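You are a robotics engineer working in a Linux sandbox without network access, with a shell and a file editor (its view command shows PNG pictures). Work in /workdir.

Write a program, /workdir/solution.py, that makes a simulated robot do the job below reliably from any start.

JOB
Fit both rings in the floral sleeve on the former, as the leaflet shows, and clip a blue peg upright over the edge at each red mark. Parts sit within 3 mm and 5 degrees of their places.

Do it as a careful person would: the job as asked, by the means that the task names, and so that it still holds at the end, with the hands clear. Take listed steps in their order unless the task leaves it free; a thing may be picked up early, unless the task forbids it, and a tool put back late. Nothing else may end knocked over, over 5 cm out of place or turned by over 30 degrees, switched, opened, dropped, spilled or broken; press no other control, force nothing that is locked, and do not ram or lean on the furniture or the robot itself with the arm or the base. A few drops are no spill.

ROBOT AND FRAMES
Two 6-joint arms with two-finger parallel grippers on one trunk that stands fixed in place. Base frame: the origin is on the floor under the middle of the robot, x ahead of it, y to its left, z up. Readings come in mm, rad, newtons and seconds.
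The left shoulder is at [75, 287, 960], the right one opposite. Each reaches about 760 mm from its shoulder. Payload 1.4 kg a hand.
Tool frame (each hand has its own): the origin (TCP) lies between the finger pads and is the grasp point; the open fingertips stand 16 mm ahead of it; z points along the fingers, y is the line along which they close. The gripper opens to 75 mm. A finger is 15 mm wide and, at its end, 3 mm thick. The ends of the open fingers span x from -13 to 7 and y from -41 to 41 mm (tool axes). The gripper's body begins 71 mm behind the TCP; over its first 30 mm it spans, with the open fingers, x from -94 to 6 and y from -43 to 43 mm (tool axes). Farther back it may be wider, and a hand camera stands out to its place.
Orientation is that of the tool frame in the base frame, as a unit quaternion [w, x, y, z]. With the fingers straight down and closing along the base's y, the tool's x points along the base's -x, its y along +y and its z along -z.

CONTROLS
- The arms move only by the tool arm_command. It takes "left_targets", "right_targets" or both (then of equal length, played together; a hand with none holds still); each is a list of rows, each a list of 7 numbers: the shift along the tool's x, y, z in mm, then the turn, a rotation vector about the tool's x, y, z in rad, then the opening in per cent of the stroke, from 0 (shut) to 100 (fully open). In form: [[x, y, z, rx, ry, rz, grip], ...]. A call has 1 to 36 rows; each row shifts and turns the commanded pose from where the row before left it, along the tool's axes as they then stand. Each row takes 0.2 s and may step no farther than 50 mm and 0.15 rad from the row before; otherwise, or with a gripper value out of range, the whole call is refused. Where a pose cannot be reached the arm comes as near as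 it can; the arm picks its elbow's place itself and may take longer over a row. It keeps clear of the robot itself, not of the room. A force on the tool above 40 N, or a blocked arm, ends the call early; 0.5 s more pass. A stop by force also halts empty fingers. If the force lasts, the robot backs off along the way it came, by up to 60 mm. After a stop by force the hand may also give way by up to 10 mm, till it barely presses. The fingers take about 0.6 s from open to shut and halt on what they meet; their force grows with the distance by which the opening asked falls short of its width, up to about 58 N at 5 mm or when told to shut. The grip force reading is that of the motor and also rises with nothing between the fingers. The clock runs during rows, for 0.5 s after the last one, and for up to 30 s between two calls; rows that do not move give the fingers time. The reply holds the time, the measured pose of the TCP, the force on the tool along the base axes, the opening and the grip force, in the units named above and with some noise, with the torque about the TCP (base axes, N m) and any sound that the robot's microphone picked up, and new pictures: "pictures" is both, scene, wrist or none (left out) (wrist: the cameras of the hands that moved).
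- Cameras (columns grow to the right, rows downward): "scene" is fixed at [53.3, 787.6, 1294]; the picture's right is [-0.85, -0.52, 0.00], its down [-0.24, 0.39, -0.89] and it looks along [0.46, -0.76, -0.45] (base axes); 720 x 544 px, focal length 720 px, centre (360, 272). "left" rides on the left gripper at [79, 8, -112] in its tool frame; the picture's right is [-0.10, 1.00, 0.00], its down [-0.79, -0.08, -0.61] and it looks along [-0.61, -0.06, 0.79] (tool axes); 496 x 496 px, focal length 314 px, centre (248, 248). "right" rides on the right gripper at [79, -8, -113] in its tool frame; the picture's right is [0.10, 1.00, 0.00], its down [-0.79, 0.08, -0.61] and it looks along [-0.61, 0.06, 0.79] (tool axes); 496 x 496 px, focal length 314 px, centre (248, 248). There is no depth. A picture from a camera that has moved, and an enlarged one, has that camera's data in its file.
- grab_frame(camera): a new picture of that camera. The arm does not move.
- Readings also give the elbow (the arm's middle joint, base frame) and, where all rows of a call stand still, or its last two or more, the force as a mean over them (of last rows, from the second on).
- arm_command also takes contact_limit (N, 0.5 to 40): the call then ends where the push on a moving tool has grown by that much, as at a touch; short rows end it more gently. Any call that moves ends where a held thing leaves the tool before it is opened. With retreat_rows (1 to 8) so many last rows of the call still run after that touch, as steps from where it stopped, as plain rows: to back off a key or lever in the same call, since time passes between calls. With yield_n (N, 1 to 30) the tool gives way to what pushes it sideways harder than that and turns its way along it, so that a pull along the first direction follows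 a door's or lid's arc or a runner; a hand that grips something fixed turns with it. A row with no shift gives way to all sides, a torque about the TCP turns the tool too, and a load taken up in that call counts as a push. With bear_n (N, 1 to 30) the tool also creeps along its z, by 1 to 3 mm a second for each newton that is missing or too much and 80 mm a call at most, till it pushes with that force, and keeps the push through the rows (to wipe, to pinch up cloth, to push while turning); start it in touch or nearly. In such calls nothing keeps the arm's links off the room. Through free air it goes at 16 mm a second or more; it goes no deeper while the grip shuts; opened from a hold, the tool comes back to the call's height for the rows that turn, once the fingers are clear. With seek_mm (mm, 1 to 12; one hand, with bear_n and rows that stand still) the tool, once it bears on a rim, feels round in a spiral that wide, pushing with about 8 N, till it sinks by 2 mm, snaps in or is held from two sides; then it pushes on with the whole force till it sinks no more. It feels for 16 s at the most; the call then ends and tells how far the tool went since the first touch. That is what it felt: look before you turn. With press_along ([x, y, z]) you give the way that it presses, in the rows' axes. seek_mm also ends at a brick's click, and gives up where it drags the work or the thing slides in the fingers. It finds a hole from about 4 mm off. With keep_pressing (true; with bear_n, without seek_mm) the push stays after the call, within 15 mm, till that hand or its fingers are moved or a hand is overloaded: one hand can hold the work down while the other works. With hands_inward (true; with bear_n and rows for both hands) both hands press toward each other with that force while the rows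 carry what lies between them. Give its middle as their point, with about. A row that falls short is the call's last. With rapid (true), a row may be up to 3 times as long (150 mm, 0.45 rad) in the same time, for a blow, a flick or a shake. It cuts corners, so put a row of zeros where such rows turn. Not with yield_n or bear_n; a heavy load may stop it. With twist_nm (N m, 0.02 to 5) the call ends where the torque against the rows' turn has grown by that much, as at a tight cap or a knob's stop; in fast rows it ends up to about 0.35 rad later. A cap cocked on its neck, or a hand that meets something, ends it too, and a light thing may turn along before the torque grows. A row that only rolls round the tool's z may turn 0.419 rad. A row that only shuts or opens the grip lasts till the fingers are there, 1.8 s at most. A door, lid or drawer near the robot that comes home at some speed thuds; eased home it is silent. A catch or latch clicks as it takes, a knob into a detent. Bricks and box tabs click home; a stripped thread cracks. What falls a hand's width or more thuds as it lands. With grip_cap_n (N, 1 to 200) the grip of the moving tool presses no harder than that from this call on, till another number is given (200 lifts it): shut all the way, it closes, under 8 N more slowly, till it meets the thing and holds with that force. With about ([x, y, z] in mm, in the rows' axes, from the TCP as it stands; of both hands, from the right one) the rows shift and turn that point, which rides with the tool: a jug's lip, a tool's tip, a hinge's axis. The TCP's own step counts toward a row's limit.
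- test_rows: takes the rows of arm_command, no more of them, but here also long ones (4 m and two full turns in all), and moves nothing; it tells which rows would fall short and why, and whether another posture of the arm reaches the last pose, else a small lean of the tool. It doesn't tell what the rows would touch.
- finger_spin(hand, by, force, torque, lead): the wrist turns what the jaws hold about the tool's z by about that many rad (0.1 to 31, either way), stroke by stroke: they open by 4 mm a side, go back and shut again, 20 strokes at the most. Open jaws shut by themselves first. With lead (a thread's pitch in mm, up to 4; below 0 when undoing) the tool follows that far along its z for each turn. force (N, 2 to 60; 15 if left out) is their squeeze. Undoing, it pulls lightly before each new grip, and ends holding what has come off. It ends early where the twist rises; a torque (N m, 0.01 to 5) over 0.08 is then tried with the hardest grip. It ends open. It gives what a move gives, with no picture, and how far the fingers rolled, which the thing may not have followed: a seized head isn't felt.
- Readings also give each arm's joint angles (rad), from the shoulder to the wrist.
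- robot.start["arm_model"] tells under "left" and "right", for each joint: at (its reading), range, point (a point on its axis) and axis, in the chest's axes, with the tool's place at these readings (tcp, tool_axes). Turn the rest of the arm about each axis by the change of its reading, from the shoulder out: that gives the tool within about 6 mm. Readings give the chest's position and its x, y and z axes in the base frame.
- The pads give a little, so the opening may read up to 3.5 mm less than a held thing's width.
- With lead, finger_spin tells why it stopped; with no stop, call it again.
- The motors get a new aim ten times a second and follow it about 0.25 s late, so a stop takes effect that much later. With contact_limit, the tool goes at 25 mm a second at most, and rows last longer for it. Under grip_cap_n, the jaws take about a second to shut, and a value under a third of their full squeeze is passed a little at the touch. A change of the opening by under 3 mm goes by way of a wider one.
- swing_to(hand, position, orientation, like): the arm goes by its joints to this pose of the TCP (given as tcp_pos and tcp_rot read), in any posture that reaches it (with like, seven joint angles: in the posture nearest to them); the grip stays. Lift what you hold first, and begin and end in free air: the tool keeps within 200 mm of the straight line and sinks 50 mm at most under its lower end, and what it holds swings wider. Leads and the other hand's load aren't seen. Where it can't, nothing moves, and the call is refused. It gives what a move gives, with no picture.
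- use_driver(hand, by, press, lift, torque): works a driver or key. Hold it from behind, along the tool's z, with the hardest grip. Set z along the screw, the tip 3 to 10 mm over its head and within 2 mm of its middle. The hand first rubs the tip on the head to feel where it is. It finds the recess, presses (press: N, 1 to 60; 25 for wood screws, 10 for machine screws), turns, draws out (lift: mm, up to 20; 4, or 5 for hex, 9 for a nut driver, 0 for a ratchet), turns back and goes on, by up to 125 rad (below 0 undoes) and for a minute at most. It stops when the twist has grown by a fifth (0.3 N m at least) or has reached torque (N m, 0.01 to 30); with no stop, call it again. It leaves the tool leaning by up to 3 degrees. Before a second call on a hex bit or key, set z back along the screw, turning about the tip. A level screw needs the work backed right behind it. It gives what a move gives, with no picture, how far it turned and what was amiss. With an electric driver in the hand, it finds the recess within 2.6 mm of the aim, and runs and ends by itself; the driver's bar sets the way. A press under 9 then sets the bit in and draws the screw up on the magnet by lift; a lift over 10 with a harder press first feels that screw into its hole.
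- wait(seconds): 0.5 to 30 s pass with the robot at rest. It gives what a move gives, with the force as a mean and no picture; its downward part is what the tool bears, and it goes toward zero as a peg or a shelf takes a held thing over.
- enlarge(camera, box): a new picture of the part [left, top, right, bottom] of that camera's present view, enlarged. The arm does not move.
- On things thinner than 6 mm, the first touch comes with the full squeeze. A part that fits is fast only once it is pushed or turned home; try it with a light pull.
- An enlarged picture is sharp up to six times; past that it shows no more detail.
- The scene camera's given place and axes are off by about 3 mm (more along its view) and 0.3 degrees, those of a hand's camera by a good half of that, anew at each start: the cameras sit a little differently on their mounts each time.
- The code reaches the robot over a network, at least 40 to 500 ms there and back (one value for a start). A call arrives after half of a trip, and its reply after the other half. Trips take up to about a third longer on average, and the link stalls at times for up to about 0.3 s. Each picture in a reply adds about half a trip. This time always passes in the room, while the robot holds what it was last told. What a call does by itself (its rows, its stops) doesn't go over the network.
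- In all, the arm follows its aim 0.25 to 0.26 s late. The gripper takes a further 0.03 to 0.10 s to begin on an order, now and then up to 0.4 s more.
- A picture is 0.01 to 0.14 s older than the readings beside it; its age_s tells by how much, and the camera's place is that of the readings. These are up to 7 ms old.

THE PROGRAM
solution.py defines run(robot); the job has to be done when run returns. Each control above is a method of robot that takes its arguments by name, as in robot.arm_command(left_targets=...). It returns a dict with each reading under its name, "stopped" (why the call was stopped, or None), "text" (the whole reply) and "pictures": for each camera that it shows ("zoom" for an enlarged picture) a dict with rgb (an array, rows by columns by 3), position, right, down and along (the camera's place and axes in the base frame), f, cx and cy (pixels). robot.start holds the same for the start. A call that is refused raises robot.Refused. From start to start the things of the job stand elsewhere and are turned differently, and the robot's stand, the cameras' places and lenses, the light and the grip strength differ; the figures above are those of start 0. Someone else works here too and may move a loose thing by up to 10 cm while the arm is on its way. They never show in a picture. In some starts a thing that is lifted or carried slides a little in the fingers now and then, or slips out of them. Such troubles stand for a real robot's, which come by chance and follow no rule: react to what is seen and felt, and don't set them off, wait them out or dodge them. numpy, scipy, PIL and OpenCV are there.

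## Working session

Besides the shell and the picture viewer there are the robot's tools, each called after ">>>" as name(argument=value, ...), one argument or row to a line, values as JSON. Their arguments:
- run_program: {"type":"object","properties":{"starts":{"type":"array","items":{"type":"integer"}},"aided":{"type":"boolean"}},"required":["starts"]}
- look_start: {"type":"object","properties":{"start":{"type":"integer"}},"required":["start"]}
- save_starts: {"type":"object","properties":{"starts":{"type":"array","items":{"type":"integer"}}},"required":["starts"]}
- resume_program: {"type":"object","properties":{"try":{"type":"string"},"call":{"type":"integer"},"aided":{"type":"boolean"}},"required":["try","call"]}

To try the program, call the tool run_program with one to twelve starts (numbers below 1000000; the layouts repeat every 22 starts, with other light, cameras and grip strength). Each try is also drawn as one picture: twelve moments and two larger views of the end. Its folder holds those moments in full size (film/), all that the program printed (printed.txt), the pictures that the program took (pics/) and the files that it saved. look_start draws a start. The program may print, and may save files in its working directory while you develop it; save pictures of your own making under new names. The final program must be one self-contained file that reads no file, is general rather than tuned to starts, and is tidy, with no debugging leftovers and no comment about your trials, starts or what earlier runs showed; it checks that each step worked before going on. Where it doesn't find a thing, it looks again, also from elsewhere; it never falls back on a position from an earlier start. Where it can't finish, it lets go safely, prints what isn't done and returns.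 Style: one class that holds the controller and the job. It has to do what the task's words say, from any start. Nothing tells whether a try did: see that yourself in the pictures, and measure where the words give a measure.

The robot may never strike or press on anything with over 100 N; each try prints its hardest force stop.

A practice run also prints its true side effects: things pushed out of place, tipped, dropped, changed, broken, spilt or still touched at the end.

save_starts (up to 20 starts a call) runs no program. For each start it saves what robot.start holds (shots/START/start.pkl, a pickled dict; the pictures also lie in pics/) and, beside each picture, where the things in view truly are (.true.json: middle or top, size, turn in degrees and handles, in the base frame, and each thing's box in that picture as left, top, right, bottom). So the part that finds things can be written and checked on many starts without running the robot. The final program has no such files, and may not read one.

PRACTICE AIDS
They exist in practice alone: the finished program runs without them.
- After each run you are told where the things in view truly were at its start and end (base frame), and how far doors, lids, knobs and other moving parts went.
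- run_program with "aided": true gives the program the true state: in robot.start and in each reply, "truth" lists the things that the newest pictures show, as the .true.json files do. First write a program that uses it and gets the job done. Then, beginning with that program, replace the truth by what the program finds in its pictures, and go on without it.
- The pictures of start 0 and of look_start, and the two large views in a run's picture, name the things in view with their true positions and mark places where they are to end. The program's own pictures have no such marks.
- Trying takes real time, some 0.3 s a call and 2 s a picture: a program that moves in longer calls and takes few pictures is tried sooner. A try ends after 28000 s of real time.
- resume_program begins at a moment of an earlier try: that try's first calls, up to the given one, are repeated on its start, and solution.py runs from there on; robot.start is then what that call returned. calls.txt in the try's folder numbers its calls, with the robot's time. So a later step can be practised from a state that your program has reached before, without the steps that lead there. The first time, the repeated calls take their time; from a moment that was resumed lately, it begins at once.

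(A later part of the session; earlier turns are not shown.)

```bash
cd /workdir && cat job.py && cat kit.py
```

```text
    # ------------------------------------------------------------ finding things

    def furnish(self):
        """The kit as it is laid out on its board."""
        flat = doubt([0.3, 0.3, 0], [0, 0, 0.2])
        self.world = {'board': thing(board_solids(), np.eye(4)),
                      'former': thing(former_solids(), np.eye(4), doubt([0.5, 0.5, 0], [0, 0, 1]), flat),
                      'plain': thing(ring_solids(False), pose(PLAIN_REST), doubt([1, 1, 0], 0), flat),
                      'spoked': thing(ring_solids(True), pose(SPOKED_REST), doubt([1, 1, 0], [0, 0, 1]), flat)}
        self.world.update({slot: thing(peg_solids(PEG_ON_RAIL), racked_peg(slot)) for slot in range(9)})

    def board_from(self, hand, view):
        """Looks for the board in a picture, beginning at its row of blue pegs."""
        arm = self.arms[hand]
        eye = forward(arm.chain, arm.q)[0] @ arm.mount
        rack = np.mean(PEG_SLOTS, 0)
        for pixels in blue_patches(view):
            points = cast(view, eye, pixels, BOARD_HEIGHT + rack[2])
            along = np.linalg.eigh(np.cov(points[:, :2].T))[1][:, 1]
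            ends = np.percentile(points[:, :2] @ along, [1, 99])
            if not 150 < ends[1] - ends[0] < 450:
                continue
            middle = points.mean(0) + np.r_[along, 0] * (ends.mean() - points.mean(0)[:2] @ along)
            facing = wrap(bearing(along) + np.pi / 2, np.pi)
            for yaw in facing + np.array([0, -7, 7, 180]) * DEG:
                place = inv(pose(middle, yaw=yaw) @ pose(-rack)) @ eye
                lever = carry(place[:3, 3] - rack)
                camera = Rec(pose=place, doubt=lever @ doubt(12, 3) @ lever.T, screens=self.camera(hand).screens)
                result = fit(view, camera, list(self.world.values()))
                self.debug_look(hand, view, result)
                if found(result.things[0], 0.72, 200) and found(result.things[1], 0.8, 150):
                    yaw = yaw_of(eye @ inv(result.camera.pose))
                    self.board = pose(eye[:3, 3], yaw=yaw) @ pose(-result.camera.pose[:3, 3])
                    self.learn(hand, result.camera.pose @ inv(arm.mount), result.camera.pose[:3, 3], result.camera.doubt)
                    return True
        return False

    def register(self, hand):
        """Ties the second arm's readings to the board; its first picture may lie far from where it is expected."""
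        arm = self.arms[hand]
        for aside, distance in ((0, 480), (-15, 420), (15, 520)):
            self.go(hand, self.vantage(hand, np.array([-40, 0, 40.0]), aside * DEG, distance))
            view, camera = self.snap(hand), self.camera(hand)
            for pan, nod in sorted(product((0, -6, 6), (0, -6, 6)), key=np.linalg.norm):
                seed = moved(camera, camera.pose @ pose(axes=turn(np.array([nod, pan, 0]) * DEG)))
                result = self.match(hand, view, seed, self.world)
                self.debug_look(hand, view, result)
                if found(result.things['board'], 0.72, 150) and found(result.things['former'], 0.8, 120):
                    self.learn(hand, result.camera.pose @ inv(arm.mount), result.camera.pose[:3, 3], result.camera.doubt)
                    return view
        raise Trouble(f'the {hand} camera does not find the board')

    def survey(self):
        """Finds the board, and ties both arms to it."""
        def scan(hand, y, heading):
            place = pose([330, y, BOARD_HEIGHT + 280], tool_axes(heading * DEG, 15 * DEG))
            self.swing(hand, inverse(self.arms[hand].chain, place)[0])
            return self.snap(hand)

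        self.furnish()
        for arm in self.arms.values():
            arm.sightings.clear()
        calibrated = self.calibrate_camera('left', scan('left', 330, 0))
        for y, heading in ((-300, 10), (-340, 25), (-380, -5), (-200, 25), (-200, -15)):
            view = scan('right', y, heading)
            self.calibrate_camera('right', view)
            if self.board_from('right', view):
                break
        else:
            raise Trouble('the board is not found')
        view = self.register('left')
        if not calibrated:
            self.calibrate_camera('left', view)
        self.world['sleeve'] = thing(sleeve_solids(), pose(SLEEVE_REST), doubt([3, 3, 0], 0), doubt([0.3, 0.3, 0], 0))

    def sweep(self, hand, name, sight, radius):
        """Searches a picture for a thing that is not where it was: on the former, and on the board within that radius."""
        item = self.world[name]
        grid = np.array(list(product(np.arange(-radius, radius + 1, 45.0), repeat=2)))
        height, unsure = (0, doubt([18, 18, 0], 0)) if name == 'sleeve' else (9, doubt([18, 18, 6], [4, 4, 0]))
        places = [(Z * HOME[name], doubt(4, [4, 4, 0]))]
        for x, y in grid[np.argsort(np.linalg.norm(grid, axis=1))]:
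            place = item.pose[:3, 3] * [1, 1, 0] + [x, y, height]
            if np.hypot(x, y) < radius + 15 and np.hypot(*place[:2]) > 90:
                places.append((place, unsure))
        best = None
        for place, unsure in places:
            for yaw in np.array([0, 40, 80] if name == 'spoked' else [0]) * DEG:
                seed = moved(item, pose(place, yaw=yaw_of(item.pose) + yaw), unsure + doubt(0, [0, 0, 10 * (name == 'spoked')]))
                trial = self.match(hand, sight.view, sight.camera, {name: seed})
                if found(trial.things[name], 0.7, 100) and (best is None or trial.score > best.score):
                    best = trial
            if best and best.things[name].share > 0.93:
                break
        if best:
            self.debug_look(hand, sight.view, best)
            self.debug('FOUND', name, best.things[name].pose[:3, 3], lean_of(best.things[name].pose) / DEG)
            self.world[name] = best.things[name]
        return best is not None

    def locate(self, hand, name):
        """Looks at a loose thing, and for it if it has been moved."""
        for aside, distance, radius in ((0, 400, 135), (20, 470, 180), (-20, 520, 270)):
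            target = self.world[name].pose[:3, 3] * [1, 1, 0] + Z * 40
            self.travel(hand, self.vantage(hand, target, aside * DEG, distance, 45 * DEG))
            sight = self.look(hand)
            if sight.good and (found(self.world[name], 0.8, 100) or self.sweep(hand, name, sight, radius)):
                return
        raise Trouble(f'the {NAMES[name]} is not found')

    # ------------------------------------------------------------ picking up and setting down

    def descend(self, hand, goal, within, axes):
        """Comes straight down to just over the goal, and eases the finger tips onto it."""
        self.rise(hand, goal[2, 3] - self.tool(hand)[2, 3] + 2, pace=6)
        self.settle(hand, goal, within, CORNER, axes)

    def check_grip(self, hand, name, low, high):
        """Checks that the shut fingers have met something of that width."""
        self.debug('grip', self.width(hand), self.readings[hand + '_finger_force'])
        if not low < self.width(hand) < high:
            raise Trouble(f'the fingers missed the {NAMES.get(name, "peg")}')

    def hold(self, hand, name, load, slack, slide, origin):
        """Records what the hand now holds (given in the tool's frame), how far it may slide, and where it came from."""
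        arm = self.arms[hand]
        del self.world[name]
        lever = carry(load.pose[:3, 3] - CORNER)
        arm.held, arm.load, load.slack, load.slide = name, load, slack, lever @ slide @ lever.T
        arm.origin, arm.held_width = origin, self.width(hand)
        self.unsure_hold(hand, 1.2, 2.5)

    def unsure_hold(self, hand, shift, turn_deg):
        """Allows for the held thing having slid or turned between the finger tips."""
        load = self.arms[hand].load
        lever = carry(load.pose[:3, 3] - CORNER)
        load.doubt = lever @ doubt(shift, turn_deg) @ lever.T

    def take(self, hand, name, grasp, opening, widths):
        """Comes down on a thing from above, looks whether all is still in its place, and shuts the fingers on it."""
        self.arms[hand].grip = 100 * opening / STROKE
        before = self.world[name].pose
        self.travel(hand, raised(grasp, 55))
        for height in (22, 0):
            self.look(hand)
            item = self.world[name]
            if not found(item, 0.62) or np.linalg.norm(item.pose[:3, 3] - before[:3, 3]) > 8:
                raise Trouble(f'the {NAMES[name]} has moved')
            if 'sleeve' in self.world and self.world['sleeve'].seen > 60 and not found(self.world['sleeve'], 0.4):
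                raise Trouble('the sleeve has moved')
            goal = pose(item.pose[:3, 3] - before[:3, 3]) @ grasp
            if height:
                self.go(hand, raised(goal, height), pace=20)
        axes = tool_axes(bearing(goal[:3, 1]) - np.pi / 2, 0)
        self.settle(hand, raised(goal, 18), spread([2, 1.5, 6], 2), CORNER, axes)
        self.descend(hand, goal, spread([2, 1.5, 1.2], 1.5), axes)
        self.set_grip(hand, 0)
        self.check_grip(hand, name, *widths)
        tool = self.tool(hand)
        sideways = ((apply(tool, CORNER) - apply(goal, CORNER)) @ tool[:3, 1]) * tool[:3, 1]
        self.hold(hand, name, reframed(moved(item, pose(sideways) @ item.pose), inv(tool)), doubt(0.3, 0.3), doubt(3.5, 6), tool)

    def let_go(self, hand, opening):
        arm = self.arms[hand]
        self.world[arm.held], arm.held, arm.load = self.carried(hand), None, None
        self.set_grip(hand, opening)

    def watch(self, hand, point, size, own=True):
        """Looks at what the hand holds with the other hand's camera, and with its own where asked or needed."""
        seen = False
        for eye in (hand, other(hand)) if own else (other(hand), hand):
            if eye != hand or not seen:
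                self.look(eye, *((None, None) if eye == hand else (point, size)))
                seen |= found(self.arms[hand].load, 0.55, 15)
        if not seen:
            raise Trouble(f'the {NAMES.get(self.arms[hand].held, "peg")} is not seen in the fingers')

    def carrying_tilt(self, hand, radius, height, depth):
        """The least tilt of a pinch on a round edge that can be brought to that height on the former, and its heading."""
        headings = bearing(-self.shoulder(hand)) - np.array([35, 30, 25, 20]) * DEG
        body, former = hand_body(9, self.arms[hand].mount), self.world['former']
        body, posts = thing(body, np.eye(4)), thing(former.solids[2:], former.pose)
        for tilt, heading in product(np.arange(30, 80, 2) * DEG, headings):
            tool = rim_pinch(radius, height, depth, heading, tilt)
            if self.reach(hand, tool) > 22 and gap(moved(body, tool), posts) > 7:
                return tilt, heading
        return 80 * DEG, headings[0]

    def rim_grasp(self, hand, name, radius, height, depth, tilts):
        """A pinch on a round thing's edge that is within reach and clear of its neighbours."""
        place = self.world[name].pose
        toward = bearing(place[:3, 3] - self.shoulder(hand)) - yaw_of(place)
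        best = None
        for tilt in np.arange(min(tilts), tilts[1] + 1e-3, 3 * DEG):
            for aside in np.array([-12, -24, 0, -36, 12, -48, -60, -72]) * DEG:
                grasp = place @ rim_pinch(radius, height, depth, toward + aside, tilt)
                sunk = max(-apply(grasp, CORNER)[2], 0)
                grasp = raised(grasp, sunk)
                if self.reach(hand, grasp, raised(grasp, 55)) > 9:
                    room = min(self.clearance(hand, raised(grasp, 2 * (sunk > 0)), 22, name), 6)
                    if best is None or room > best[0] + 0.5:
                        best = room, grasp
            if best and best[0] >= 6:
                break
        if best is None or best[0] < 0.5:
            raise Trouble(f'the {NAMES[name]} cannot be reached')
        self.debug('plan', name, np.array(tilts) / DEG, best[0], np.arccos(-best[1][2, 2]) / DEG)
        return best[1]

    def line_up(self, hand, goal, within, point, size):
        """Watches the held ring or sleeve and corrects the hand, till it stands at the pose that goal gives."""
        arm = self.arms[hand]
        for attempt in range(7):
            self.settle(hand, goal(), 0.75 * within, arm.load.pose[:3, 3])
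            self.watch(hand, point, size, own=attempt % 3 == 0)
            error = offset(goal() @ arm.load.pose, self.carried(hand).pose)
            self.debug('lower', error[:3], error[3:] / DEG)
            if (np.abs(error) < within * (1 + attempt / 8)).all():
                return
        raise Trouble(f'the {NAMES[arm.held]} does not line up')

    def lower_round(self, hand, heading, height):
        """Carries the held ring or sleeve over the former's posts and down round them, nearly to that height.

        Returns the function that gives the tool's pose for a height of the part.
        """
        arm = self.arms[hand]

        def stage(z):
            load, middle = self.carried(hand).pose, self.world['former'].pose[:3, 3] + Z * z
            tool = pose(middle, turn(np.cross(load[:3, 2], Z)) @ load[:3, :3]) @ inv(arm.load.pose)
            tool = about(middle, Z * wrap(heading + np.pi / 2 - bearing(tool[:3, 1]))) @ tool
            return self.leaned(hand, tool, middle, np.interp(z - height, (0, 40), (8, 20)))

        above = POST_TOP + 35
        start = self.carried(hand).pose[:3, 3]
        self.rise(hand, 25)
        self.go(hand, self.leaned(hand, raised(self.tool(hand), above - start[2] - 25), start + Z * above), stage(above))
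        self.unsure_hold(hand, 1.5, 5)
        self.watch(hand, Z * 150, 420)
        self.go(hand, stage(above - 15), stage(100), stage(height + 12), pace=25)
        self.watch(hand, Z * 60, 260)
        return stage

    def set_down(self, hand, stage, height, within, point, size):
        """Lines the held part up at that height and lowers it home; where it lands on an edge, it is slid off it."""
        arm = self.arms[hand]
        home = HOME[arm.held]
        drawn_in = pose(1.0 * unit(self.shoulder(hand) * [1, 1, 0]))    # the hand strays outward as it sinks
        self.line_up(hand, lambda: drawn_in @ stage(height), within, point, size)
        self.rise(hand, home - 3.5 - self.carried(hand).pose[2, 3], pace=4)
        for _ in range(4):
            self.watch(hand, point, size, own=False)
            error = offset(stage(home) @ arm.load.pose, self.carried(hand).pose)
            self.debug('seated', error[:3], error[3:] / DEG)
            if np.hypot(*error[:2]) < 2.2 and error[2] > -2.2:
                return
            self.settle(hand, stage(home - 1), spread([1, 1, 2.5], [1.5, 1.5, 4]), arm.load.pose[:3, 3], tries=2)

    # ------------------------------------------------------------ the rings and the sleeve

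    def in_place(self, name, shift=2.6, lean=2.5):
        """Whether the last look found that part at its place on the former."""
        item = self.world[name]
        error = item.pose[:3, 3] + item.pose[:3, 2] * SLEEVE_HEIGHT / 2 * (name == 'sleeve')
        error = error - self.world['former'].pose[:3, 3] - Z * (HOME[name] + SLEEVE_HEIGHT / 2 * (name == 'sleeve'))
        self.debug('placed', name, error, lean_of(item.pose) / DEG, item.seen, item.share)
        return found(item, 0.55) and np.linalg.norm(error) < shift and lean_of(item.pose) < lean * DEG

    def confirm(self, hand, name, point, size):
        """Looks whether a part that was let go has come to its place."""
        for _ in range(2):
            self.look(hand, point, size)
            if self.in_place(name):
                return self.fitted.add(name)
        raise Trouble(f'the {NAMES[name]} is not in its place')

    def fit_plain_ring(self):
        """Drops the plain ring round the former's step."""
        hand = 'left'
        tilt, heading = self.carrying_tilt(hand, RING, STEP_TOP + 7, 5)
        self.travel('right', self.vantage('right', Z * 80, 28 * DEG, 420))
        self.look('right')
        if self.arms[hand].held is None:
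            self.locate(hand, 'sleeve')
            self.locate(hand, 'plain')
            if self.in_place('plain'):
                return self.fitted.add('plain')
            self.take(hand, 'plain', self.rim_grasp(hand, 'plain', RING, 0, 5, (tilt, 58 * DEG)), 22, (0.8, 4))
        stage = self.lower_round(hand, heading, STEP_TOP + 7.5)
        self.line_up(hand, lambda: stage(STEP_TOP + 7.5), spread([1, 1, 2], [0.9, 0.9, 5]), Z * 60, 260)
        self.let_go(hand, 9)
        self.world['plain'] = moved(self.world['plain'], raised(self.world['former'].pose, HOME['plain'] + 1),
                                    doubt([1, 1, 2], [1.5, 1.5, 0]))
        self.go(hand, self.leaned(hand, raised(self.tool(hand), 140), self.tool(hand)[:3, 3] + Z * 140), pace=30)
        self.confirm('right', 'plain', Z * 30, 220)

    def fit_sleeve(self):
        """Stands the sleeve on the former's ledge, round the plain ring."""
        hand = 'left'
        tilt, heading = self.carrying_tilt(hand, SLEEVE, RIM + 10, 8)
        if self.arms[hand].held is None:
            self.locate(hand, 'sleeve')
            if self.in_place('sleeve'):
                return self.fitted.add('sleeve')
            grasp = self.rim_grasp(hand, 'sleeve', SLEEVE - 0.3, SLEEVE_HEIGHT, 8, (tilt, 72 * DEG))
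            self.take(hand, 'sleeve', grasp, 16, (-1, 3))
        stage = self.lower_round(hand, heading, LEDGE + 9)
        self.set_down(hand, stage, LEDGE + 9, spread([1, 1, 2], [0.9, 0.9, 5]), Z * 70, 260)
        self.let_go(hand, 12)
        self.world['sleeve'].doubt = doubt(1, [1, 1, 0])
        self.world['sleeve'].slack = doubt([0.4, 0.4, 0.2], [0.1, 0.1, 0])
        self.rise(hand, 25)
        self.confirm('right', 'sleeve', Z * 70, 260)

    def hub_grasp(self, hand, seat):
        """A pinch on the spoked ring's hub with which it is best brought to its seat."""
        rest, facing = self.world['spoked'].pose, bearing(-self.shoulder(hand)) - yaw_of(seat)
        best, most = None, -np.inf
        for tilt, aside in product(range(26, 61, 2), (-5, 0, 5, -10)):
            hold = pinch(Z * 3.0, facing + aside * DEG, tilt * DEG)
            spare = min(self.reach(hand, raised(seat @ hold, 10)), 24)
            if spare > most + 1 and self.reach(hand, rest @ hold) > 9 and self.clearance(hand, rest @ hold, 54, 'spoked') > 2:
                best, most = rest @ hold, spare
        if best is None:
            raise Trouble('the spoked ring cannot be reached')
        self.debug('hold', np.arccos(-best[2, 2]) / DEG, most)
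        return best

    def fit_spoked_ring(self):
        """Lays the spoked ring in the sleeve's top, hub up, with its spokes in the posts' notches."""
        hand = 'right'
        arm = self.arms[hand]

        def seat(ring, z=SEAT):
            former = self.world['former'].pose
            middle = (former[:3, 3] + apply(self.world['sleeve'].pose, Z * SLEEVE_HEIGHT)) / 2
            return pose([*middle[:2], z], yaw=yaw_of(ring.pose) + wrap(yaw_of(former) - yaw_of(ring.pose), 120 * DEG))

        def stage(z):
            place = seat(self.carried(hand), z)
            return self.leaned(hand, place @ inv(arm.load.pose), place[:3, 3], np.interp(z - SEAT, (12, 45), (8, 20)))

        self.world.pop('plain', None)
        self.travel('left', self.vantage('left', Z * RIM, -8 * DEG, 400, 36 * DEG))
        self.look('left')
        if arm.held is None:
            self.locate(hand, 'spoked')
            self.take(hand, 'spoked', self.hub_grasp(hand, seat(self.world['spoked'])), 54, (35, 42))
        self.rise(hand, 25)
        start = self.carried(hand).pose[:3, 3]
        lift = max(SEAT + 50 - start[2], 0)
        self.go(hand, self.leaned(hand, raised(self.tool(hand), lift), start + Z * lift), stage(SEAT + 45))
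        self.unsure_hold(hand, 1.5, 3)
        self.watch(hand, Z * (RIM + 20), 260)
        self.go(hand, stage(SEAT + 20), pace=12)
        self.set_down(hand, stage, SEAT + 12, spread([0.9, 0.9, 3], 1.1), Z * RIM, 220)
        self.let_go(hand, 52)
        self.world['spoked'].doubt = doubt(1, 1)
        self.world['sleeve'].doubt = doubt([1, 1, 0.5], [0.5, 0.5, 0])
        self.rise(hand, 30)
        self.confirm('left', 'spoked', Z * RIM, 220)
        ring = self.world['spoked']
        ring.pose = ring.pose @ pose(yaw=120 * DEG * round((yaw_of(self.world['former'].pose) - yaw_of(ring.pose)) / (120 * DEG)))
from arm import *
from itertools import product

# ---------------------------------------------------------------- the kit
# The board's frame lies on its top face, in the middle of the former's nest. Lengths are in mm.

RING = 71.5                      # radius of both rings, to the middle of the wire
SLEEVE, SLEEVE_HEIGHT = 75.0, 110.0
LEDGE, STEP_TOP, POST_TOP = 22.0, 30.0, 135.2
RIM = LEDGE + SLEEVE_HEIGHT
HUB, HUB_TOP = 20.0, 12.5
MARKS = (20 + 40 * np.arange(9)) * DEG
PLAIN_REST, SLEEVE_REST, SPOKED_REST = np.array([[-105, 345, 15.5], [0, 190, 0], [-5, -240, 15.5]])
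PEG_SLOTS = [np.array([-175.2, -136.0 - 31 * k, 57.0]) for k in range(9)]
PEG_JAW, PEG_HANDLE = 40.0, 33.0               # from the pivot to either end
PEG_ON_RAIL, PEG_CLIPPED, PEG_OPEN = np.array([9.7, 11, 14.7]) * DEG    # angles between its halves
PEG_RISE = 25.0                                # from the clipped edge up to the pivot
PEG_CREEP = 0.15                               # how far a peg rides up while one more is fitted
RAIL_END = -400.0                              # the last place for a peg along the rail
POST_WIDTH = 17.5
SEAT = 130.4                                   # height of the spoked ring's wire in the notches
HOME = {'plain': LEDGE + 1.5, 'sleeve': LEDGE, 'spoked': SEAT}    # heights at which the parts lie on the former
CORNER = np.array([6.5, 0, 16.0])              # the lowest point of leaning fingers, in the tool's frame


def board_solids():
    solids = [block([-55, 0, -6], [320, 860, 12], pitch=10), block([-177.3, -260, 16], [4.2, 300, 32], pitch=8)]
    solids += [block([94, 0, 3], [10, 39.6, 6], pose(yaw=k * np.pi / 2)) for k in range(4)]
    for side in (-1, 1):
        solids += [block([x, y + 35 * side, 6.8], [159.6, 7.8, 13.6], pitch=6) for x, y, _ in (PLAIN_REST, SPOKED_REST)]
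        solids.append(block([-177.8, -260 + 154 * side, 20], [19.6, 7.6, 40], pitch=3))
    return solids


def former_solids():
    solids = [drum(0, LEDGE - 1.2, 87.9), drum(LEDGE, STEP_TOP, 69, 66.2)]
    for k in range(3):
        place = pose(yaw=k * 120 * DEG)
        solids.append(block([42, 0, 76.5], [9.4, POST_WIDTH, 93], place))
        for side in (-1, 1):
            horn = [(0, 123), (0, 128), (7.1, POST_TOP), (8.75, POST_TOP), (8.75, 123)]
            solids.append(hull(apply(place, [[x, side * y, z] for y, z in horn for x in (37.3, 46.7)]), pitch=3))
    return solids


def ring_solids(spoked):
    """A ring about the middle of its wire; the spoked one has a hub and red marks."""
    angles = np.arange(0, 360, 2.5) * DEG
    if not spoked:
        return [wire(RING * spoke(angles), spoke(angles + np.pi / 2))]
    angles = angles[np.abs(wrap(angles - MARKS[0], 40 * DEG)) > 5.5 * DEG]
    solids = [wire(RING * spoke(angles), spoke(angles + np.pi / 2)), drum(-1.5, HUB_TOP, HUB, pitch=3)]
    for side in (-1, 1):
        solids.append(paint(RING * spoke(MARKS + side * 4.3 * DEG), side * spoke(MARKS + np.pi / 2)))
    radii = np.arange(23, 69, 3.0)[:, None]
    solids += [wire(radii * way, 0 * radii + way) for way in spoke(np.arange(3) * 120 * DEG)]
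    return solids


def sleeve_solids():
    """The sleeve about the middle of its lower edge."""
    return [drum(0, SLEEVE_HEIGHT, SLEEVE - 0.2, hollow=True, pitch=3)]


def peg_solids(gape):
    """A peg about its pivot: z up along the line between its halves, x across them."""
    half = [(0.2, 5 - PEG_JAW), (3.1, 0.4 - PEG_JAW), (4.7, 0.4 - PEG_JAW), (6, 3 - PEG_JAW), (6, PEG_HANDLE),
            (4.2, PEG_HANDLE), (0.2, 0)]
    corners = np.array([[x, y, z] for x, z in half for y in (-4.5, 4.5)]) @ turn(Y * -gape / 2).T
    return [hull(corners * [side, 1, 1], BLUE, 4.0, creases=False, least=3) for side in (-1, 1)]


def racked_peg(slot):
    return pose(PEG_SLOTS[slot], turn(Y * PEG_ON_RAIL / 2))


def hand_body(width, mount):
    """The fingers, the gripper, the wrist and the camera on its stalk as solids, in the tool's frame."""
    stalk = np.array([[-44, 0, -123], apply(mount, -12.5 * Z)])[:, None] + list(product((0,), (-6, 6), (-6, 6)))
    solids = [block((-44, 0, -79), (100, 86, 44), pitch=10), block((-44, 0, -170), (76, 76, 140), pitch=15),
              block(-12.5 * Z, (25, 25, 25), mount, pitch=8), hull(stalk.reshape(-1, 3), pitch=15)]
    tip = list(product((6.5, -10), (0, 4), (16,)))
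    neck = list(product((6.5, -31), (0, 8), (-10,)))
    root = list(product((12, -66), (0, 22), (-58,))) + list(product((6,), (0, 22), (-71,)))
    for side in (-1, 1):
        for part in (tip + neck, neck + root):
            solids.append(hull((np.array(part) + Y * width / 2) * [1, side, 1], pitch=10))
    return solids


def hand_solids(width):
    """What a hand hides from a camera, in the tool's frame."""
    solids = [block([-42, 0, -82], [106, 130, 62], drawn=False), block([-44, 0, -200], [70, 70, 180], drawn=False)]
    tip = [(4.5, -1, 16.5), (-9, -1, 16.5), (4.5, 5.5, 16.5), (-9, 5.5, 16.5)]
    neck = [(6.5, -1, -10), (-31, -1, -10), (6.5, 8.5, -10), (-31, 8.5, -10)]
    root = [(13, -1, -58), (-66, -1, -58), (13, 23, -58), (-66, 23, -58)]
    for side in (-1, 1):
        for part in (tip + neck, neck + root):
            solids.append(hull([[x, side * (width / 2 + y), z] for x, y, z in part], drawn=False))
    return solids


def finger_contours(width):
    """The fingers' outline as their own camera sees it, in the tool's frame."""
    pieces = [((-9.8, 0.6, 13.4), (-22.8, 0.85, -1.6), -Y), ((-22.8, 0.85, -1.6), (-45, 1.65, -31.8), -Y),
              ((3.2, 5.1, 13.4), (5.2, 7.1, -7.6), Y), ((6.2, 7.7, -13.6), (10.2, 17, -46.6), Y),
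              ((3.2, -0.2, 14.9), (-8.8, 0.4, 14.9), Z - Y)]
    return [contour((a + Y * width / 2) * mirror, (b + Y * width / 2) * mirror, out * mirror, DARK)
            for a, b, out in pieces for mirror in ([1, 1, 1], [1, -1, 1])]


def pinch(point, heading, tilt):
    """The tool's pose with the fingers' lowest corner at the point."""
    return pose(point, tool_axes(heading, tilt)) @ pose(-CORNER)


def rim_pinch(radius, height, depth, heading, tilt):
    """A pinch across a round edge, that deep, with the edge's middle to the left of the fingers."""
    ahead = depth * (1 / np.tan(max(84 * DEG - tilt, 0.2)) - 1 / np.tan(max(tilt, 0.5))) / 2
    point = radius * spoke(heading - np.pi / 2) + ahead * spoke(heading) + Z * (height - depth)
    return pinch(point, heading, tilt)


def rim_press(angle, heading):
    """The shut fingers laid nearly level across the sleeve's top edge at that bearing."""
    return pinch(SLEEVE * spoke(angle) + Z * SLEEVE_HEIGHT, heading, 86 * DEG) @ pose(Z * 13)


def peg_pinch(heading, tilt):
    """A pinch on a peg's handles, so high that the fingers pass over the next peg on the rail."""
    ahead = np.interp(tilt / DEG, (40, 66), (0, 4.5))
    return pinch(Z * np.clip(34.5 - 26.5 / np.tan(tilt), 19, 23) + ahead * spoke(heading), heading, tilt)


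def post_pinch(angle, tilt):
    """A pinch on the sides of the post at that bearing, with the fingers clear of the spoked ring."""
    radius = 31 + 13 * np.cos(tilt)
    return pinch(radius * spoke(angle) + Z * (RIM - min(14, (68 - radius) / np.tan(tilt) - 5.5)), angle + np.pi, tilt)
```

```bash
cd /workdir && cat dev.py && cat build.py final.py m2.py && cat tl.py && tail -30 runs/044_start3/log.txt | cut -c1-400
```

```text
import pickle, base64, zlib, time as _time, traceback
from PIL import Image as _Image
np.set_printoptions(precision=2, suppress=True, linewidth=220)
_n=[0]; SAVE=False
_log=open('log.txt','w',buffering=1)
def _debug(self,*a):
    print(f'[{self.robot.count} t{self.readings.get("time_s",0):.0f}]',*[round(float(x),2) if isinstance(x,(float,np.floating)) else x for x in a],file=_log)
Job.debug=_debug
_last=[None,None]
def _debug_look(self, hand, view, result, load=None):
    if load is None or _last[0] is not view:
        _n[0]+=1; _last[0]=view; _last[1]=view.rgb.copy()
    im=_last[1]
    if result.edges is not None:
        for p,h in zip(result.edges.pixel.round().astype(int).clip(0,np.array(im.shape[1::-1])-1),result.edges.hit): im[p[1],p[0]]=((0,255,0) if load is None else (255,255,0)) if h else (255,0,255)
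    _Image.fromarray(im[::-1,::-1]).save(f'L{_n[0]:03d}_{hand[0]}.jpg',quality=90,subsampling=0)
    items=result.things.items() if isinstance(result.things,dict) else zip(self.world,result.things)
    e=offset(result.camera.pose@inv(self.arms[hand].mount),self.tool(hand)) if load is None else offset(result.things['load'].pose,load.pose)
    self.debug(f'  L{_n[0]}{hand[0]} sc{result.score:.2f} {e[:3].round(1)}{(e[3:]/DEG).round(1)}',' '.join(f'{k}:{t.seen}/{t.share:.2f}' for k,t in items if t.seen and (isinstance(k,str) or t.doubt.any())))
Job.debug_look=_debug_look
Job.verbose=False
def _debug_settle(self,hand,error,change,done):
    if self.verbose: self.debug('    s',error.round(1),(change*1000).round(1),(done*1000).round(1),'sag',(self.arms[hand].sag*1000).round(0))
Job.debug_settle=_debug_settle
Job.debug_settled=lambda self,hand,n,e: self.debug('   settled',n,e[:3].round(1),(e[3:]/DEG).round(1))
def skeleton(j,hand,q):
    ch=j.arms[hand].chain; m=np.eye(4); pts=[]
    for p,ax,an in zip(ch.points,ch.axes,q-ch.at):
        pts.append(apply(m,p)); m=m@about(p,ax*an)
    T=j.truly(hand,j.posture(hand,q)); pts=apply(inv(j.board),pts)
    wrist=apply(T,ch.wrist)
    sp=[(p,45) for p in np.linspace(pts[2],pts[3],8)]+[(p,50) for p in np.linspace(pts[3],wrist,3)]+[(p,45) for p in np.linspace(wrist,apply(T,[-44,0,-110]),4)]
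    sp+=[(apply(T,c),r) for c,r in (((-44,0,-86),62),((-22,0,-40),45),((0,0,0),24),((86,0,-122),22))]
    return np.array([np.r_[p,r] for p,r in sp])
def arm_gap(j,hand,q):
    a,b=skeleton(j,hand,q),skeleton(j,other(hand),j.arms[other(hand)].q)
    return (np.linalg.norm(a[:,None,:3]-b[:,:3],axis=2)-a[:,3:]-b[:,3]).min()
Job.checks=False
def _debug_go(self,hand,qs):
    if not self.checks or len(qs)<2: return
    ch=self.arms[hand].chain
    p=np.array([inverse(ch,forward(ch,q)[0])[1:] for q in qs]).min(0)
    who=' '.join(f.name for f in traceback.extract_stack()[-5:-2])
    if p[0]<3 or p[1]<0.02: self.debug('UNREACH',hand,p.round(2),who)
    if self.world and self.arms[hand].sightings:
        c=[self.clearance(hand,self.truly(hand,self.posture(hand,q)),max(self.width(hand),self.arms[hand].grip*0.75)) for q in qs]
        if min(c)<10: self.debug('NEAR',hand,np.round(c).astype(int).tolist(),who)
        g=min(arm_gap(self,hand,q) for q in qs)
        if g<45: self.debug('ARMS',hand,round(g),who)
Job.debug_go=_debug_go
_sends=open('sends.txt','w',buffering=1)
def _debug_send(self,rows):
  for hand in rows:
    n=len(rows[hand]); a=self.arms[hand]; print(self.robot.count,int(hand=='right'),n,self.readings['time_s'],*a.aim.round(5),*a.q.round(5),*self.readings[hand+'_contact_force'],*self.readings[hand+'_ft_torque'],file=_sends)
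Job.debug_send=_debug_send
class Counted:
    def __init__(s,robot,count=0): s._r=robot; s.count=count; s.start=robot.start; s.Refused=robot.Refused; s.truth={}
    def __getattr__(s,n):
        f=getattr(s._r,n)
        def g(*a,**k):
            s.count+=1
            return f(*a,**k)
        return g
def save(j,tag):
    d=dict(vars(j)); r=d.pop('robot'); d['readings']={k:v for k,v in d['readings'].items() if k not in('pictures','truth')}
    for a in j.arms.values(): a.lens=Rec(f=a.lens.f,centre=a.lens.centre,size=a.lens.size); a.bodies={}
    open(f'state_{r.count}_{tag}.pkl','wb').write(pickle.dumps((r.count,d))); j.debug('=== saved',tag)
def restore(robot,blob):
    count,d=pickle.loads(zlib.decompress(base64.b64decode(blob)))
    j=Job.__new__(Job); vars(j).update(d); j.robot=Counted(robot,count)
    return j
def begin(robot):
    return restore(robot,STATE) if STATE else Job(Counted(robot))
Job.debug_slid=lambda self,yes: yes and self.debug('SLID')
def _debug_step(self,step):
    if SAVE and self.world and hasattr(self.robot,'_r'): save(self,f'before_{step[0].__name__}')
    self.debug('#####',step[0].__name__,*step[1:])
Job.debug_step=_debug_step
Job.debug_wide=lambda self,yes: yes and self.debug('WIDE')
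def _truth(j,t):
    t=t.get('things',[]) if isinstance(t,dict) else t
    d={x['name']:x for x in t}
    if 'spoked ring' not in d or d['spoked ring']['centre'][2]<880: return
    c=np.array(d['spoked ring']['centre']); yaw=d['spoked ring']['yaw']
    f=yaw_of(j.world['spoked'].pose) if 'spoked' in j.world else 0
    pegs=sorted((int(round((wrap(bearing(np.array(x['centre'])-c)-f)/DEG-20)/40))%9,x['centre'][2]-905.5) for x in t if x['name']=='blue peg' and x['centre'][2]>880)
    line=f"TRUE sleeve {d.get('floral sleeve',{}).get('centre')} ring {c} "+' '.join(f'{k}:{z:+.1f}' for k,z in pegs)
    if line!=_tl[0]: j.debug(line)
    _tl[0]=line
    if 'floral sleeve' in d: _tl[1]=d['floral sleeve']['centre'][2]
_tl=['',829]
_note=Job.note
def _note2(self,reply):
    if 'heard' in reply: self.debug('HEARD',reply['heard'],' '.join(f.name for f in traceback.extract_stack()[-7:-2]))
    if reply.get('truth') and self.world: _truth(self,reply['truth'])
    return _note(self,reply)
Job.note=_note2

def _debug_sunk(self,hand,goal,point):
    a=self.arms[hand]; T=self.tool(hand); e=offset(T@pose(point),goal@pose(point)); ax=tool_axes(bearing(goal[:3,1])-np.pi/2,0)
    self.debug('SUNK',hand,'ahead,side,up',np.array([-ax[:,0]@e[:3],ax[:,1]@e[:3],e[2]]).round(1),(ax.T@e[3:]/DEG).round(1),'spare',round(inverse(a.chain,forward(a.chain,a.q)[0])[1]),'trail',((a.aim-a.q)*1e3).round())
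Job.debug_sunk=_debug_sunk

def things(j):
    t=j.readings.get('truth',[]); return t.get('things',[]) if isinstance(t,dict) else t
def levers(j):
    t=things(j); r=[x for x in t if x['name']=='spoked ring']
    if not r or r[0]['centre'][2]<880 or 'spoked' not in j.world: return {}
    c=np.array(r[0]['centre']); f=(r[0]['yaw']+90)*DEG
    return dict(sorted((int(round((wrap(bearing(np.array(x['pivot'])-c)-f)/DEG-20)/40))%9,x['now']) for x in t if x['name']=='blue peg lever' and x['pivot'][2]>880 and np.linalg.norm((x['pivot']-c)[:2])<90))
_lv=['']
_note3=Job.note
def _note4(self,reply):
    r=_note3(self,reply)
    if reply.get('truth') and self.world:
        line=' '.join(f'{k}:{a}' for k,a in levers(self).items() if a<14.6)
        if line and line!=_lv[0]: self.debug('LEVERS',line,'|',' '.join(f.name for f in traceback.extract_stack()[-6:-2])); _lv[0]=line
    return r
Job.note=_note4
Job.debug_press=lambda s,w:None
import sys,re,base64,zlib
# usage: build.py main.py [state.pkl|-] [out]
files=['vis.py','arm.py','kit.py','core.py','job.py','pegs.py','dev.py',sys.argv[1]]
parts=[open(f).read() for f in files]
out=parts[0]
for f,p in zip(files[1:],parts[1:]):
    p=re.sub(r'^from (vis|arm|kit|core|job) import \*\n','',p,flags=re.M)
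    out+=p if f in('job.py','pegs.py') else '\n\n'+p.lstrip('\n')
out+='\nSTATE=%r\n'%(base64.b64encode(zlib.compress(open(sys.argv[2],'rb').read())).decode() if len(sys.argv)>2 and sys.argv[2]!='-' else '')
open(sys.argv[3] if len(sys.argv)>3 else 'solution.py','w').write(out)
import re,ast
files=['vis.py','arm.py','kit.py','core.py','job.py','pegs.py']
parts=[open(f).read() for f in files]
out=parts[0]
for f,p in zip(files[1:],parts[1:]):
    p=re.sub(r'^from (vis|arm|kit|core|job) import \*\n','',p,flags=re.M)
    out+=p if f in('job.py','pegs.py') else '\n\n'+p.lstrip('\n')
out=re.sub(r'^\s*self\.debug\w*\(.*\)\n','',out,flags=re.M)
out+='\n\ndef run(robot):\n    Job(robot).run()\n'
assert 'debug' not in out
ast.parse(out)
open('solution.py','w').write(out)
print(len(out.splitlines()),'lines')
def run(robot):
    begin(robot).run()
# timeline of sleeve height: prints step at which the true sleeve z changes
import sys,re
for run in sys.argv[1:]:
    print('==',run); step='';z=829;ev=[];last='';sunk=[]
    for l in open(f'runs/{run}/log.txt'):
        if '#####' in l:
            if 'EXP' in l and 'EXP' not in step: print('  END',last.strip()[:150])
            step=l.split('#####')[1].strip()[:22]; sunk=[]
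        elif 'SUNK' in l: sunk.append(re.search(r'up (\[[^]]*\])',l)[1])
        elif 'TRUE sleeve [' in l:
            n=float(re.search(r'sleeve \[[^,]*,[^,]*, ([0-9.]*)',l)[1]); last=l
            if abs(n-z)>1.5: print('  JUMP',l.split(']')[0],step,z,'->',n,sunk)
            elif n!=z: ev.append(f'{n-829:+.0f}@{step.replace("clip_peg","peg").replace("turn_former","turn")[:12]}')
            z=n
    print('  ',' | '.join(ev)); 
    if 'EXP' not in step: print('  END',last.strip()[:150])
[441 t550] PRESS 6 right F [0.3, 0.4, 2.0] moved [-3.  1.  8. 10.  1. -2.] tip [-2.3 -1.1 -3.7]
[442 t550] TRUE sleeve [534.0, -108.0, 830.0] ring [ 534. -109.  888.] 0:-0.5 1:-0.5 2:-0.5 3:-2.5 4:-0.5 5:-0.5 6:-0.5 7:+0.5 8:-0.5
[442 t553] LEVERS 2:11.8 3:12.8 5:11.4 6:11.0 7:10.5 | <module> run press_sleeve debug_press
[442 t553] STOP time_s: 553.0
left_tcp_pos: [493.4, -44.0, 903.3]
left_tcp_rot: [0.639, 0.295, 0.648, -0.291]
left_contact_force: [-0.7, 0.0, 3.6]
left_ft_torque: [0.13, 0.11, -0.02]
left_grip_width: 0.1
left_finger_force: 38.3
left_joint angles: [0.595, 0.677, 0.0, 2.152, -1.243, 1.312, -0.003]
left_elbow: [213.8, 197.4, 1165.5]
right_tcp_pos: [537.1, -180.7, 895.6]
right_tcp_rot: [0.57, -0.418, 0.585, 0.397]
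right_contact_force: [0.2, -0.7, -0.5]
right_ft_torque: [-0.03, -0.02, -0.02]
right_grip_width: 0.0
right_finger_force: 37.9
right_joint angles: [-0.084, 0.733, 0.0, 1.997, -1.021, 0.26, -0.147]
right_elbow: [257.0, -316.7, 1157.4]
left joints allow a turn about the tool's z of: [1.92, -1.92]
right joints allow a turn about the tool's z of: [2.269, -1.92]
chest position: [-0.1, 0.1, 960.2]
chest axes: [[1.0, 0.0001, 0.0001], [-0.0001, 1.0, 0.0], [-0.0001, 0.0, 1.0]]
stops so far: 1
stopped in row 11 (left hand): the arm was blocked (hand on something outside); the commanded pose is now the measured one
[443 t553] TRUE sleeve [534.0, -108.0, 830.0] ring [ 534. -109.  888.] 0:+0.5 1:-0.5 2:+0.5 3:-1.5 4:-0.5 5:-0.5 6:-0.5 7:+0.5 8:-0.5
[443 t554] LEVERS 2:11.8 3:12.8 5:11.5 6:11.1 7:10.6 | run press_sleeve debug_press send
[444 t554] TRUE sleeve [534.0, -108.0, 830.0] ring [ 534. -109.  888.] 0:-0.5 1:-0.5 2:+0.5 3:-1.5 4:-0.5 5:-0.5 6:-0.5 7:+0.5 8:-0.5
[444 t555] LEVERS 2:11.6 3:12.5 5:11.3 6:11.0 7:10.6 | run press_sleeve debug_press send
```

```bash
cd /workdir && cat mf.py && cat ed.py && cat jp.py && grep -n "^def \|^class " vis.py arm.py && sed -n '/^def fit/,/^def evidence/p' vis.py
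```

```text
def run(robot):
    j=begin(robot)
    key=int(np.asarray(robot.start['pictures']['left']['rgb']).astype(int).sum())
    depth=[-2.5]
    place=Job.peg_place
    def peg_place(self,mark,lean=PEG_CLIPPED/2):
        p=place(self,mark,lean); p[2,3]=RIM+PEG_RISE+depth[0]; return p
    Job.peg_place=peg_place
    grip=Job.check_grip
    def check_grip(self,hand,name,a,b):
        grip(self,hand,name,a,b)
        if name=='post' and len(self.clipped)==4 and key%4==0: self.debug('HOLDING'); self.note(self.robot.wait(seconds=10))
    Job.check_grip=check_grip
    for step in j.steps():
        j.debug_step(step); j.attempt(*step)
        if len(j.clipped)==6: break
    if _tl[1]>832: return
    hand,mark='right',0; arm=j.arms[hand]; peg=j.clipped[mark]
    tilt=j.peg_tilt(hand,yaw_of(j.peg_place(mark))).tilt
    j.lift_peg(hand,peg,peg_pinch(-np.pi/2,tilt),8); del j.clipped[mark]
    def true_z():
        t=[x for x in things(j) if x['name']=='blue peg']; p=apply(j.board,j.carried(hand).pose[:3,3])
        return min(t,key=lambda x:np.linalg.norm(x['centre']-p))['centre'][2]-905.5
    try:
        for k in range(26):
            depth[0]=-2.5 if k<13 else 1.5
            j.debug('##### EXP',k); z=_tl[1]
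            if k%3==0: j.unsure_hold(hand,1.5,2); j.watch(hand,j.peg_place(mark)[:3,3]*[.5,.5,.9],200,own=False)
            j.seat_peg(hand,mark,False)
            z0=true_z(); est=j.carried(hand).pose[2,3]-RIM-PEG_RISE
            j.set_grip(hand,28); z1=true_z()
            j.debug('CYCLE',k,'est',est,'true',z0,z1,'sleeve',z-829,_tl[1]-829)
            if _tl[1]>z+2 or _tl[1]>835: break
            arm.load.pose=inv(j.tool(hand))@raised(j.carried(hand).pose,0.6*(z1+RIM+PEG_RISE-j.carried(hand).pose[2,3]))
            j.rise(hand,8,shut=True)
            if j.width(hand)<3: break
    except Trouble as t: print(t)
def sub(f,a,b):
    s=open(f).read(); assert s.count(a)==1,(f,a,s.count(a)); open(f,'w').write(s.replace(a,b))
def between(f,a,b,new):
    s=open(f).read(); i=s.index(a); k=s.index(b,i+1); open(f,'w').write(s[:i]+new+s[k:])
import glob,re,os,sys,numpy as np
np.set_printoptions(precision=1,suppress=True,linewidth=200)
def parse(l):
    s=np.array(eval(re.search(r'sleeve (\[[^]]*\])',l)[1])); r=np.array(re.search(r'ring \[([^]]*)\]',l)[1].split(),float)
    return s,r,{int(a):float(b) for a,b in re.findall(r' (\d):([+-][0-9.]+)',l)}
for d in sorted(glob.glob('runs/'+(sys.argv[1] if len(sys.argv)>1 else '0[2-9]*'))):
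    if not os.path.exists(d+'/log.txt'): continue
    L=open(d+'/log.txt').read().split('\n'); last=None; step=''; lev=''
    for i,l in enumerate(L):
        if '#####' in l: step=l.split('#####')[1].strip().replace('clip_peg ','')[:9]
        if 'LEVERS' in l: lev=l.split('LEVERS')[1].split('|')[0]
        if 'TRUE sleeve [' in l:
            c=parse(l)
            if last and c[0][2]-last[0][2]>1.5:
                ks=[k for k in c[2] if k in last[2]]; dz=np.array([c[2][k]-last[2][k] for k in ks]); a=np.radians(20+40*np.array(ks))
                A=np.r_[np.c_[np.ones(len(ks)),np.cos(a),np.sin(a)],[[1,0,0]]]; b=np.r_[dz,c[0][2]-last[0][2]]; x=np.linalg.lstsq(A,b,rcond=None)[0]
                nl=next((m.split('LEVERS')[1].split('|')[0] for m in L[i:i+3] if 'LEVERS' in m),''); h=[m.split('HEARD')[1][:12] for m in L[i-1:i+2] if 'HEARD' in m]
                print(d[5:],step,'z0',last[0][2]-829,'sl',c[0]-last[0],'ring',c[1]-last[1],dict(zip(ks,dz.astype(int).tolist())),'res',b-A@x,h,lev,'>',nl)
            last=c
vis.py:16:def unit(v):
vis.py:20:def turn(vector):
vis.py:30:def rotvec(matrix):
vis.py:34:def pose(position=(0, 0, 0), axes=None, yaw=0.0):
vis.py:41:def inv(p):
vis.py:45:def apply(p, points):
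vis.py:49:def nudge(p, step):
vis.py:54:def offset(a, b):
vis.py:59:def about(point, vector):
vis.py:64:def raised(p, height):
vis.py:68:def lean_of(p):
vis.py:72:def spoke(angle):
vis.py:76:def yaw_of(p):
vis.py:80:def bearing(v):
vis.py:84:def wrap(angle, period=2 * np.pi):
vis.py:88:def spread(shift, turn_deg):
vis.py:93:def doubt(shift, turn_deg):
vis.py:98:def carry(lever):
vis.py:110:def hull(corners, tint=ANY, pitch=4.0, drawn=True, creases=True, least=0):
vis.py:129:def block(centre, size, place=None, **options):
vis.py:134:def drum(low, high, radius, top_radius=None, hollow=False, tint=ANY, pitch=4.0):
vis.py:141:def wire(points, tangents, tint=WHITE):
vis.py:145:def paint(points, tangents, tint=RED):
vis.py:150:def contour(start, end, outward, tint, pitch=1.5):
vis.py:158:def outline(solid, eye):
vis.py:190:def blocks(solid, eye, points):
vis.py:220:def make_view(picture):
vis.py:234:def blue_patches(view):
vis.py:242:def cast(view, camera, pixels, height):
vis.py:248:def project(view, camera, points):
vis.py:253:def thing(solids, place, unsure=0.0, slack=0.0):
vis.py:261:def moved(item, place, unsure=None):
vis.py:265:def reframed(item, frame):
vis.py:271:def gap(a, b, enough=30.0):
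vis.py:287:def in_view(view, camera, item, margin=0.0):
vis.py:294:def hidden(item, solids, eye, points):
vis.py:306:def visible_edges(view, camera, things, screens):
vis.py:327:def pictured(view, camera, e, motions):
vis.py:340:def pixel_rates(view, camera, edges, things, scale):
vis.py:356:def edge_strength(slope, tint):
vis.py:362:def edge_candidates(view, edges, reach, count=4):
vis.py:380:def response_map(view, shrink, tint):
vis.py:403:def coarse_steps(view, edges, rates, keep=4):
vis.py:438:def fit(view, camera, things, screens=()):
vis.py:503:def evidence(before, after):
arm.py:6:def tool_axes(heading, tilt, roll=0.0):
arm.py:11:def make_chain(start, hand):
arm.py:21:def forward(chain, q):
arm.py:33:def arm_shape(chain, tool, lengths=None):
arm.py:53:def calibrate_chain(chain):
arm.py:64:def inverse(chain, tool):
def fit(view, camera, things, screens=()):
    """Lays the things' edges on the picture, moving the camera and the things as far as their doubts allow.

    Screens only hide; those in camera.screens ride with the camera. Returns the camera and the things as
    found, each thing with the number of its edge points in sight and the share of them that lies on an edge.
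    """
    present = [i for i, item in enumerate(things) if in_view(view, camera.pose, item, 30)]
    bodies = [camera] + [things[i] for i in present]
    roots = [vectors * np.sqrt(values.clip(0)) for values, vectors in (np.linalg.eigh(b.doubt) for b in bodies)]
    scale = block_diag(*[root[:, np.abs(root).max(0) > 1e-5] for root in roots])

    def placed(step):
        return [moved(b, nudge(b.pose, m)) for b, m in zip(bodies, (scale @ step).reshape(-1, 6))]

    def in_sight(step):
        eye, *items = placed(step)
        hiding = [moved(s, eye.pose @ s.pose) for s in camera.screens] + list(screens)
        return visible_edges(view, eye.pose, items, hiding), [inv(item.pose) for item in items]

    def linearise(step, sight):
        eye, *items = placed(step)
        edges = pictured(view, eye.pose, sight[0], [item.pose @ back for item, back in zip(items, sight[1])])
        return edges, pixel_rates(view, eye.pose, edges, items, scale)

    def refine(step, sight, reaches):
        out = Rec(step=step, score=-1.0, system=np.eye(len(step)), edges=None)
        for reach in reaches:
            edges, rates = linearise(step, sight)
            if len(rates) < 8:
                break
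            rates = np.einsum('ni,nij->nj', edges.normal, rates)
            where, weight = edge_candidates(view, edges, reach)
            change = np.zeros_like(step)
            for width in np.geomspace(reach / 2, max(reach / 6, 0.55), 8):
                miss = where - (rates @ change)[:, None]
                belief = weight * np.exp(-0.5 * (miss / width) ** 2)
                belief /= belief.sum(1, keepdims=True) + 0.12
                system = rates.T @ (rates * belief.sum(1)[:, None]) / (2 * width) ** 2 + np.eye(len(step))
                change = np.linalg.solve(system, rates.T @ (belief * where).sum(1) / (2 * width) ** 2 - step)
            step = step + change
            edges.hit = (weight * (np.abs(where - (rates @ change)[:, None]) < 1.3)).max(1) > 0.2
            out = Rec(step=step, score=(belief.sum() - 0.25 * step @ step) / len(belief), system=system, edges=edges)
        return out

    starts = [np.zeros(scale.shape[1])]
    expected = in_sight(starts[0])
    first, first_rates = linearise(starts[0], expected)
    if len(first_rates) >= 8 and np.percentile(np.sqrt((first_rates ** 2).sum((1, 2))), 90) > 3:
        starts += list(coarse_steps(view, first, first_rates))
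    best = max((refine(step, expected, (6.0, 3.0)) for step in starts), key=lambda r: r.score)
    best = refine(best.step, in_sight(best.step), (3.0, 2.0))
    doubts = scale @ np.linalg.inv(best.system) @ scale.T
    found = placed(best.step)
    result = [moved(item, item.pose) for item in things]
    for item in result:
        item.seen, item.share = 0, 0.0
    for k, body in enumerate(found):
        body.doubt = doubts[6 * k:6 * k + 6, 6 * k:6 * k + 6]
        if k:
            hits = [] if best.edges is None else best.edges.hit[best.edges.owner == k - 1]
            body.seen, body.share = len(hits), np.sum(hits) / max(len(hits), 1)
            result[present[k - 1]] = body
    return Rec(camera=found[0], things=result, score=best.score, edges=best.edges)


def evidence(before, after):
```

```bash
cd /workdir && for n in 3 13 0 1; do echo "== $n"; grep -E 'placed sleeve|TRUE sleeve \[' runs/044_start$n/log.txt | awk '/TRUE/{t=$7} /placed/{printf "%s|%s %s %s %s %s %s %s %s\n", t,$5,$6,$7,$8,$9,$10,$11,$12}' | tail -14; done
```

```text
== 3
829.0]|[-0.35 -0.68 1.14] 0.38 141 0.83  
829.0]|[-0.96 -1.45 0.68] 0.25 290 0.85  
829.0]|[-1.08 -0.43 1.18] 0.49 123 0.84  
829.0]|[-0.08 -0.7 0.73] 0.41 115 0.87  
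829.0]|[-1.32 0.77 1.11] 0.37 237 0.93  
829.0]|[-1.15 -0.3 1.08] 0.38 127 0.87  
829.0]|[-1.48 -0.87 1. ] 0.13 252 0.88 
829.0]|[-1.8 0.16 1.24] 0.38 110 0.82  
830.0]|[-0.93 -0.2 1.12] 0.27 108 0.87  
830.0]|[-1.16 1.45 1.61] 0.54 223 0.8  
830.0]|[-1.6 1.14 1.8 ] 1.26 112 0.88 
831.0]|[-0.46 0.57 2.03] 0.61 200 0.96  
831.0]|[-0.87 1.53 2.74] 1.15 106 0.85  
831.0]|[-0.51 1.19 2.56] 1.15 96 0.77  
== 13
829.0]|[-0.42 -0.59 0.62] 0.31 83 0.71  
829.0]|[-0.64 -1.24 0.18] 0.17 291 0.91  
829.0]|[-0.74 0.01 0.26] 0.51 68 0.87  
829.0]|[-0.06 -0.25 -0.49] 0.86 95 0.85  
829.0]|[-1.08 -0.11 0.22] 0.58 230 0.98  
829.0]|[-0.48 -0.53 0.46] 0.44 72 0.83  
830.0]|[-0.74 -0.32 0.33] 0.35 253 0.94  
830.0]|[-1.19 -0.48 0.91] 0.16 65 0.83  
830.0]|[-0.89 -0.17 1.04] 0.21 95 0.87  
830.0]|[-0.92 0.96 1.3 ] 0.4 223 0.95 
830.0]|[-1.18 0.7 1.78] 0.77 68 0.82  
831.0]|[-0.38 0.91 1.55] 0.32 208 0.94  
831.0]|[-0.36 0.79 1.81] 0.88 66 0.86  
831.0]|[-0.22 1.32 2.15] 0.77 93 0.85  
== 0
829.0]|[-0.59 -1.2 0.17] 0.19 288 0.91  
829.0]|[-0.13 -0.65 -0.75] 0.09 82 0.88  
829.0]|[-0.46 -0.46 0.46] 0.36 78 0.78  
829.0]|[-0.77 -0.09 0.85] 0.32 252 0.96  
829.0]|[-0.37 -0.77 0.56] 0.33 72 0.85  
830.0]|[-1.36 -0.69 0.81] 0.06 265 0.84  
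830.0]|[-1.36 -2.01 0.57] 0.39 76 0.92  
830.0]|[-1.31 -0.27 1.24] 0.66 67 0.84  
830.0]|[-1.6 0.86 1.72] 0.65 243 0.95  
831.0]|[-1.56 0.33 1.8 ] 0.99 70 0.76 
831.0]|[-0.13 1.08 1.55] 0.31 233 0.88  
831.0]|[-0.14 0.2 1.74] 0.3 90 0.82  
831.0]|[-0.52 0.93 2.16] 0.95 54 0.78  
830.0]|[-0.54 2.42 2.95] 0.95 227 0.56  
== 1
829.0]|[-0.67 -0.47 -0.25] 0.53 74 0.88  
829.0]|[-0.34 -0.83 -0.03] 0.1 293 0.94  
829.0]|[-0.65 -0.43 0.07] 0.56 69 0.84  
829.0]|[-0.13 -0.08 -0.71] 0.9 73 0.88  
829.0]|[-1.03 -0.09 0.37] 0.54 206 0.9  
829.0]|[-0.87 -0.66 0.45] 0.46 63 0.84  
830.0]|[-1.01 -0.19 0.59] 0.15 255 0.91  
830.0]|[-1.59 0.19 0.96] 0.34 55 0.85  
830.0]|[-0.78 -0.25 0.95] 0.47 73 0.88  
830.0]|[-1.03 1.18 1.44] 0.5 210 0.87  
830.0]|[-1.45 0.78 1.47] 1.03 61 0.98  
831.0]|[-0.31 0.89 1.55] 0.39 223 0.9  
831.0]|[-0.45 0.86 1.94] 1.03 56 1.0  
831.0]|[-0.66 1.18 2.27] 1.02 66 0.85  
```

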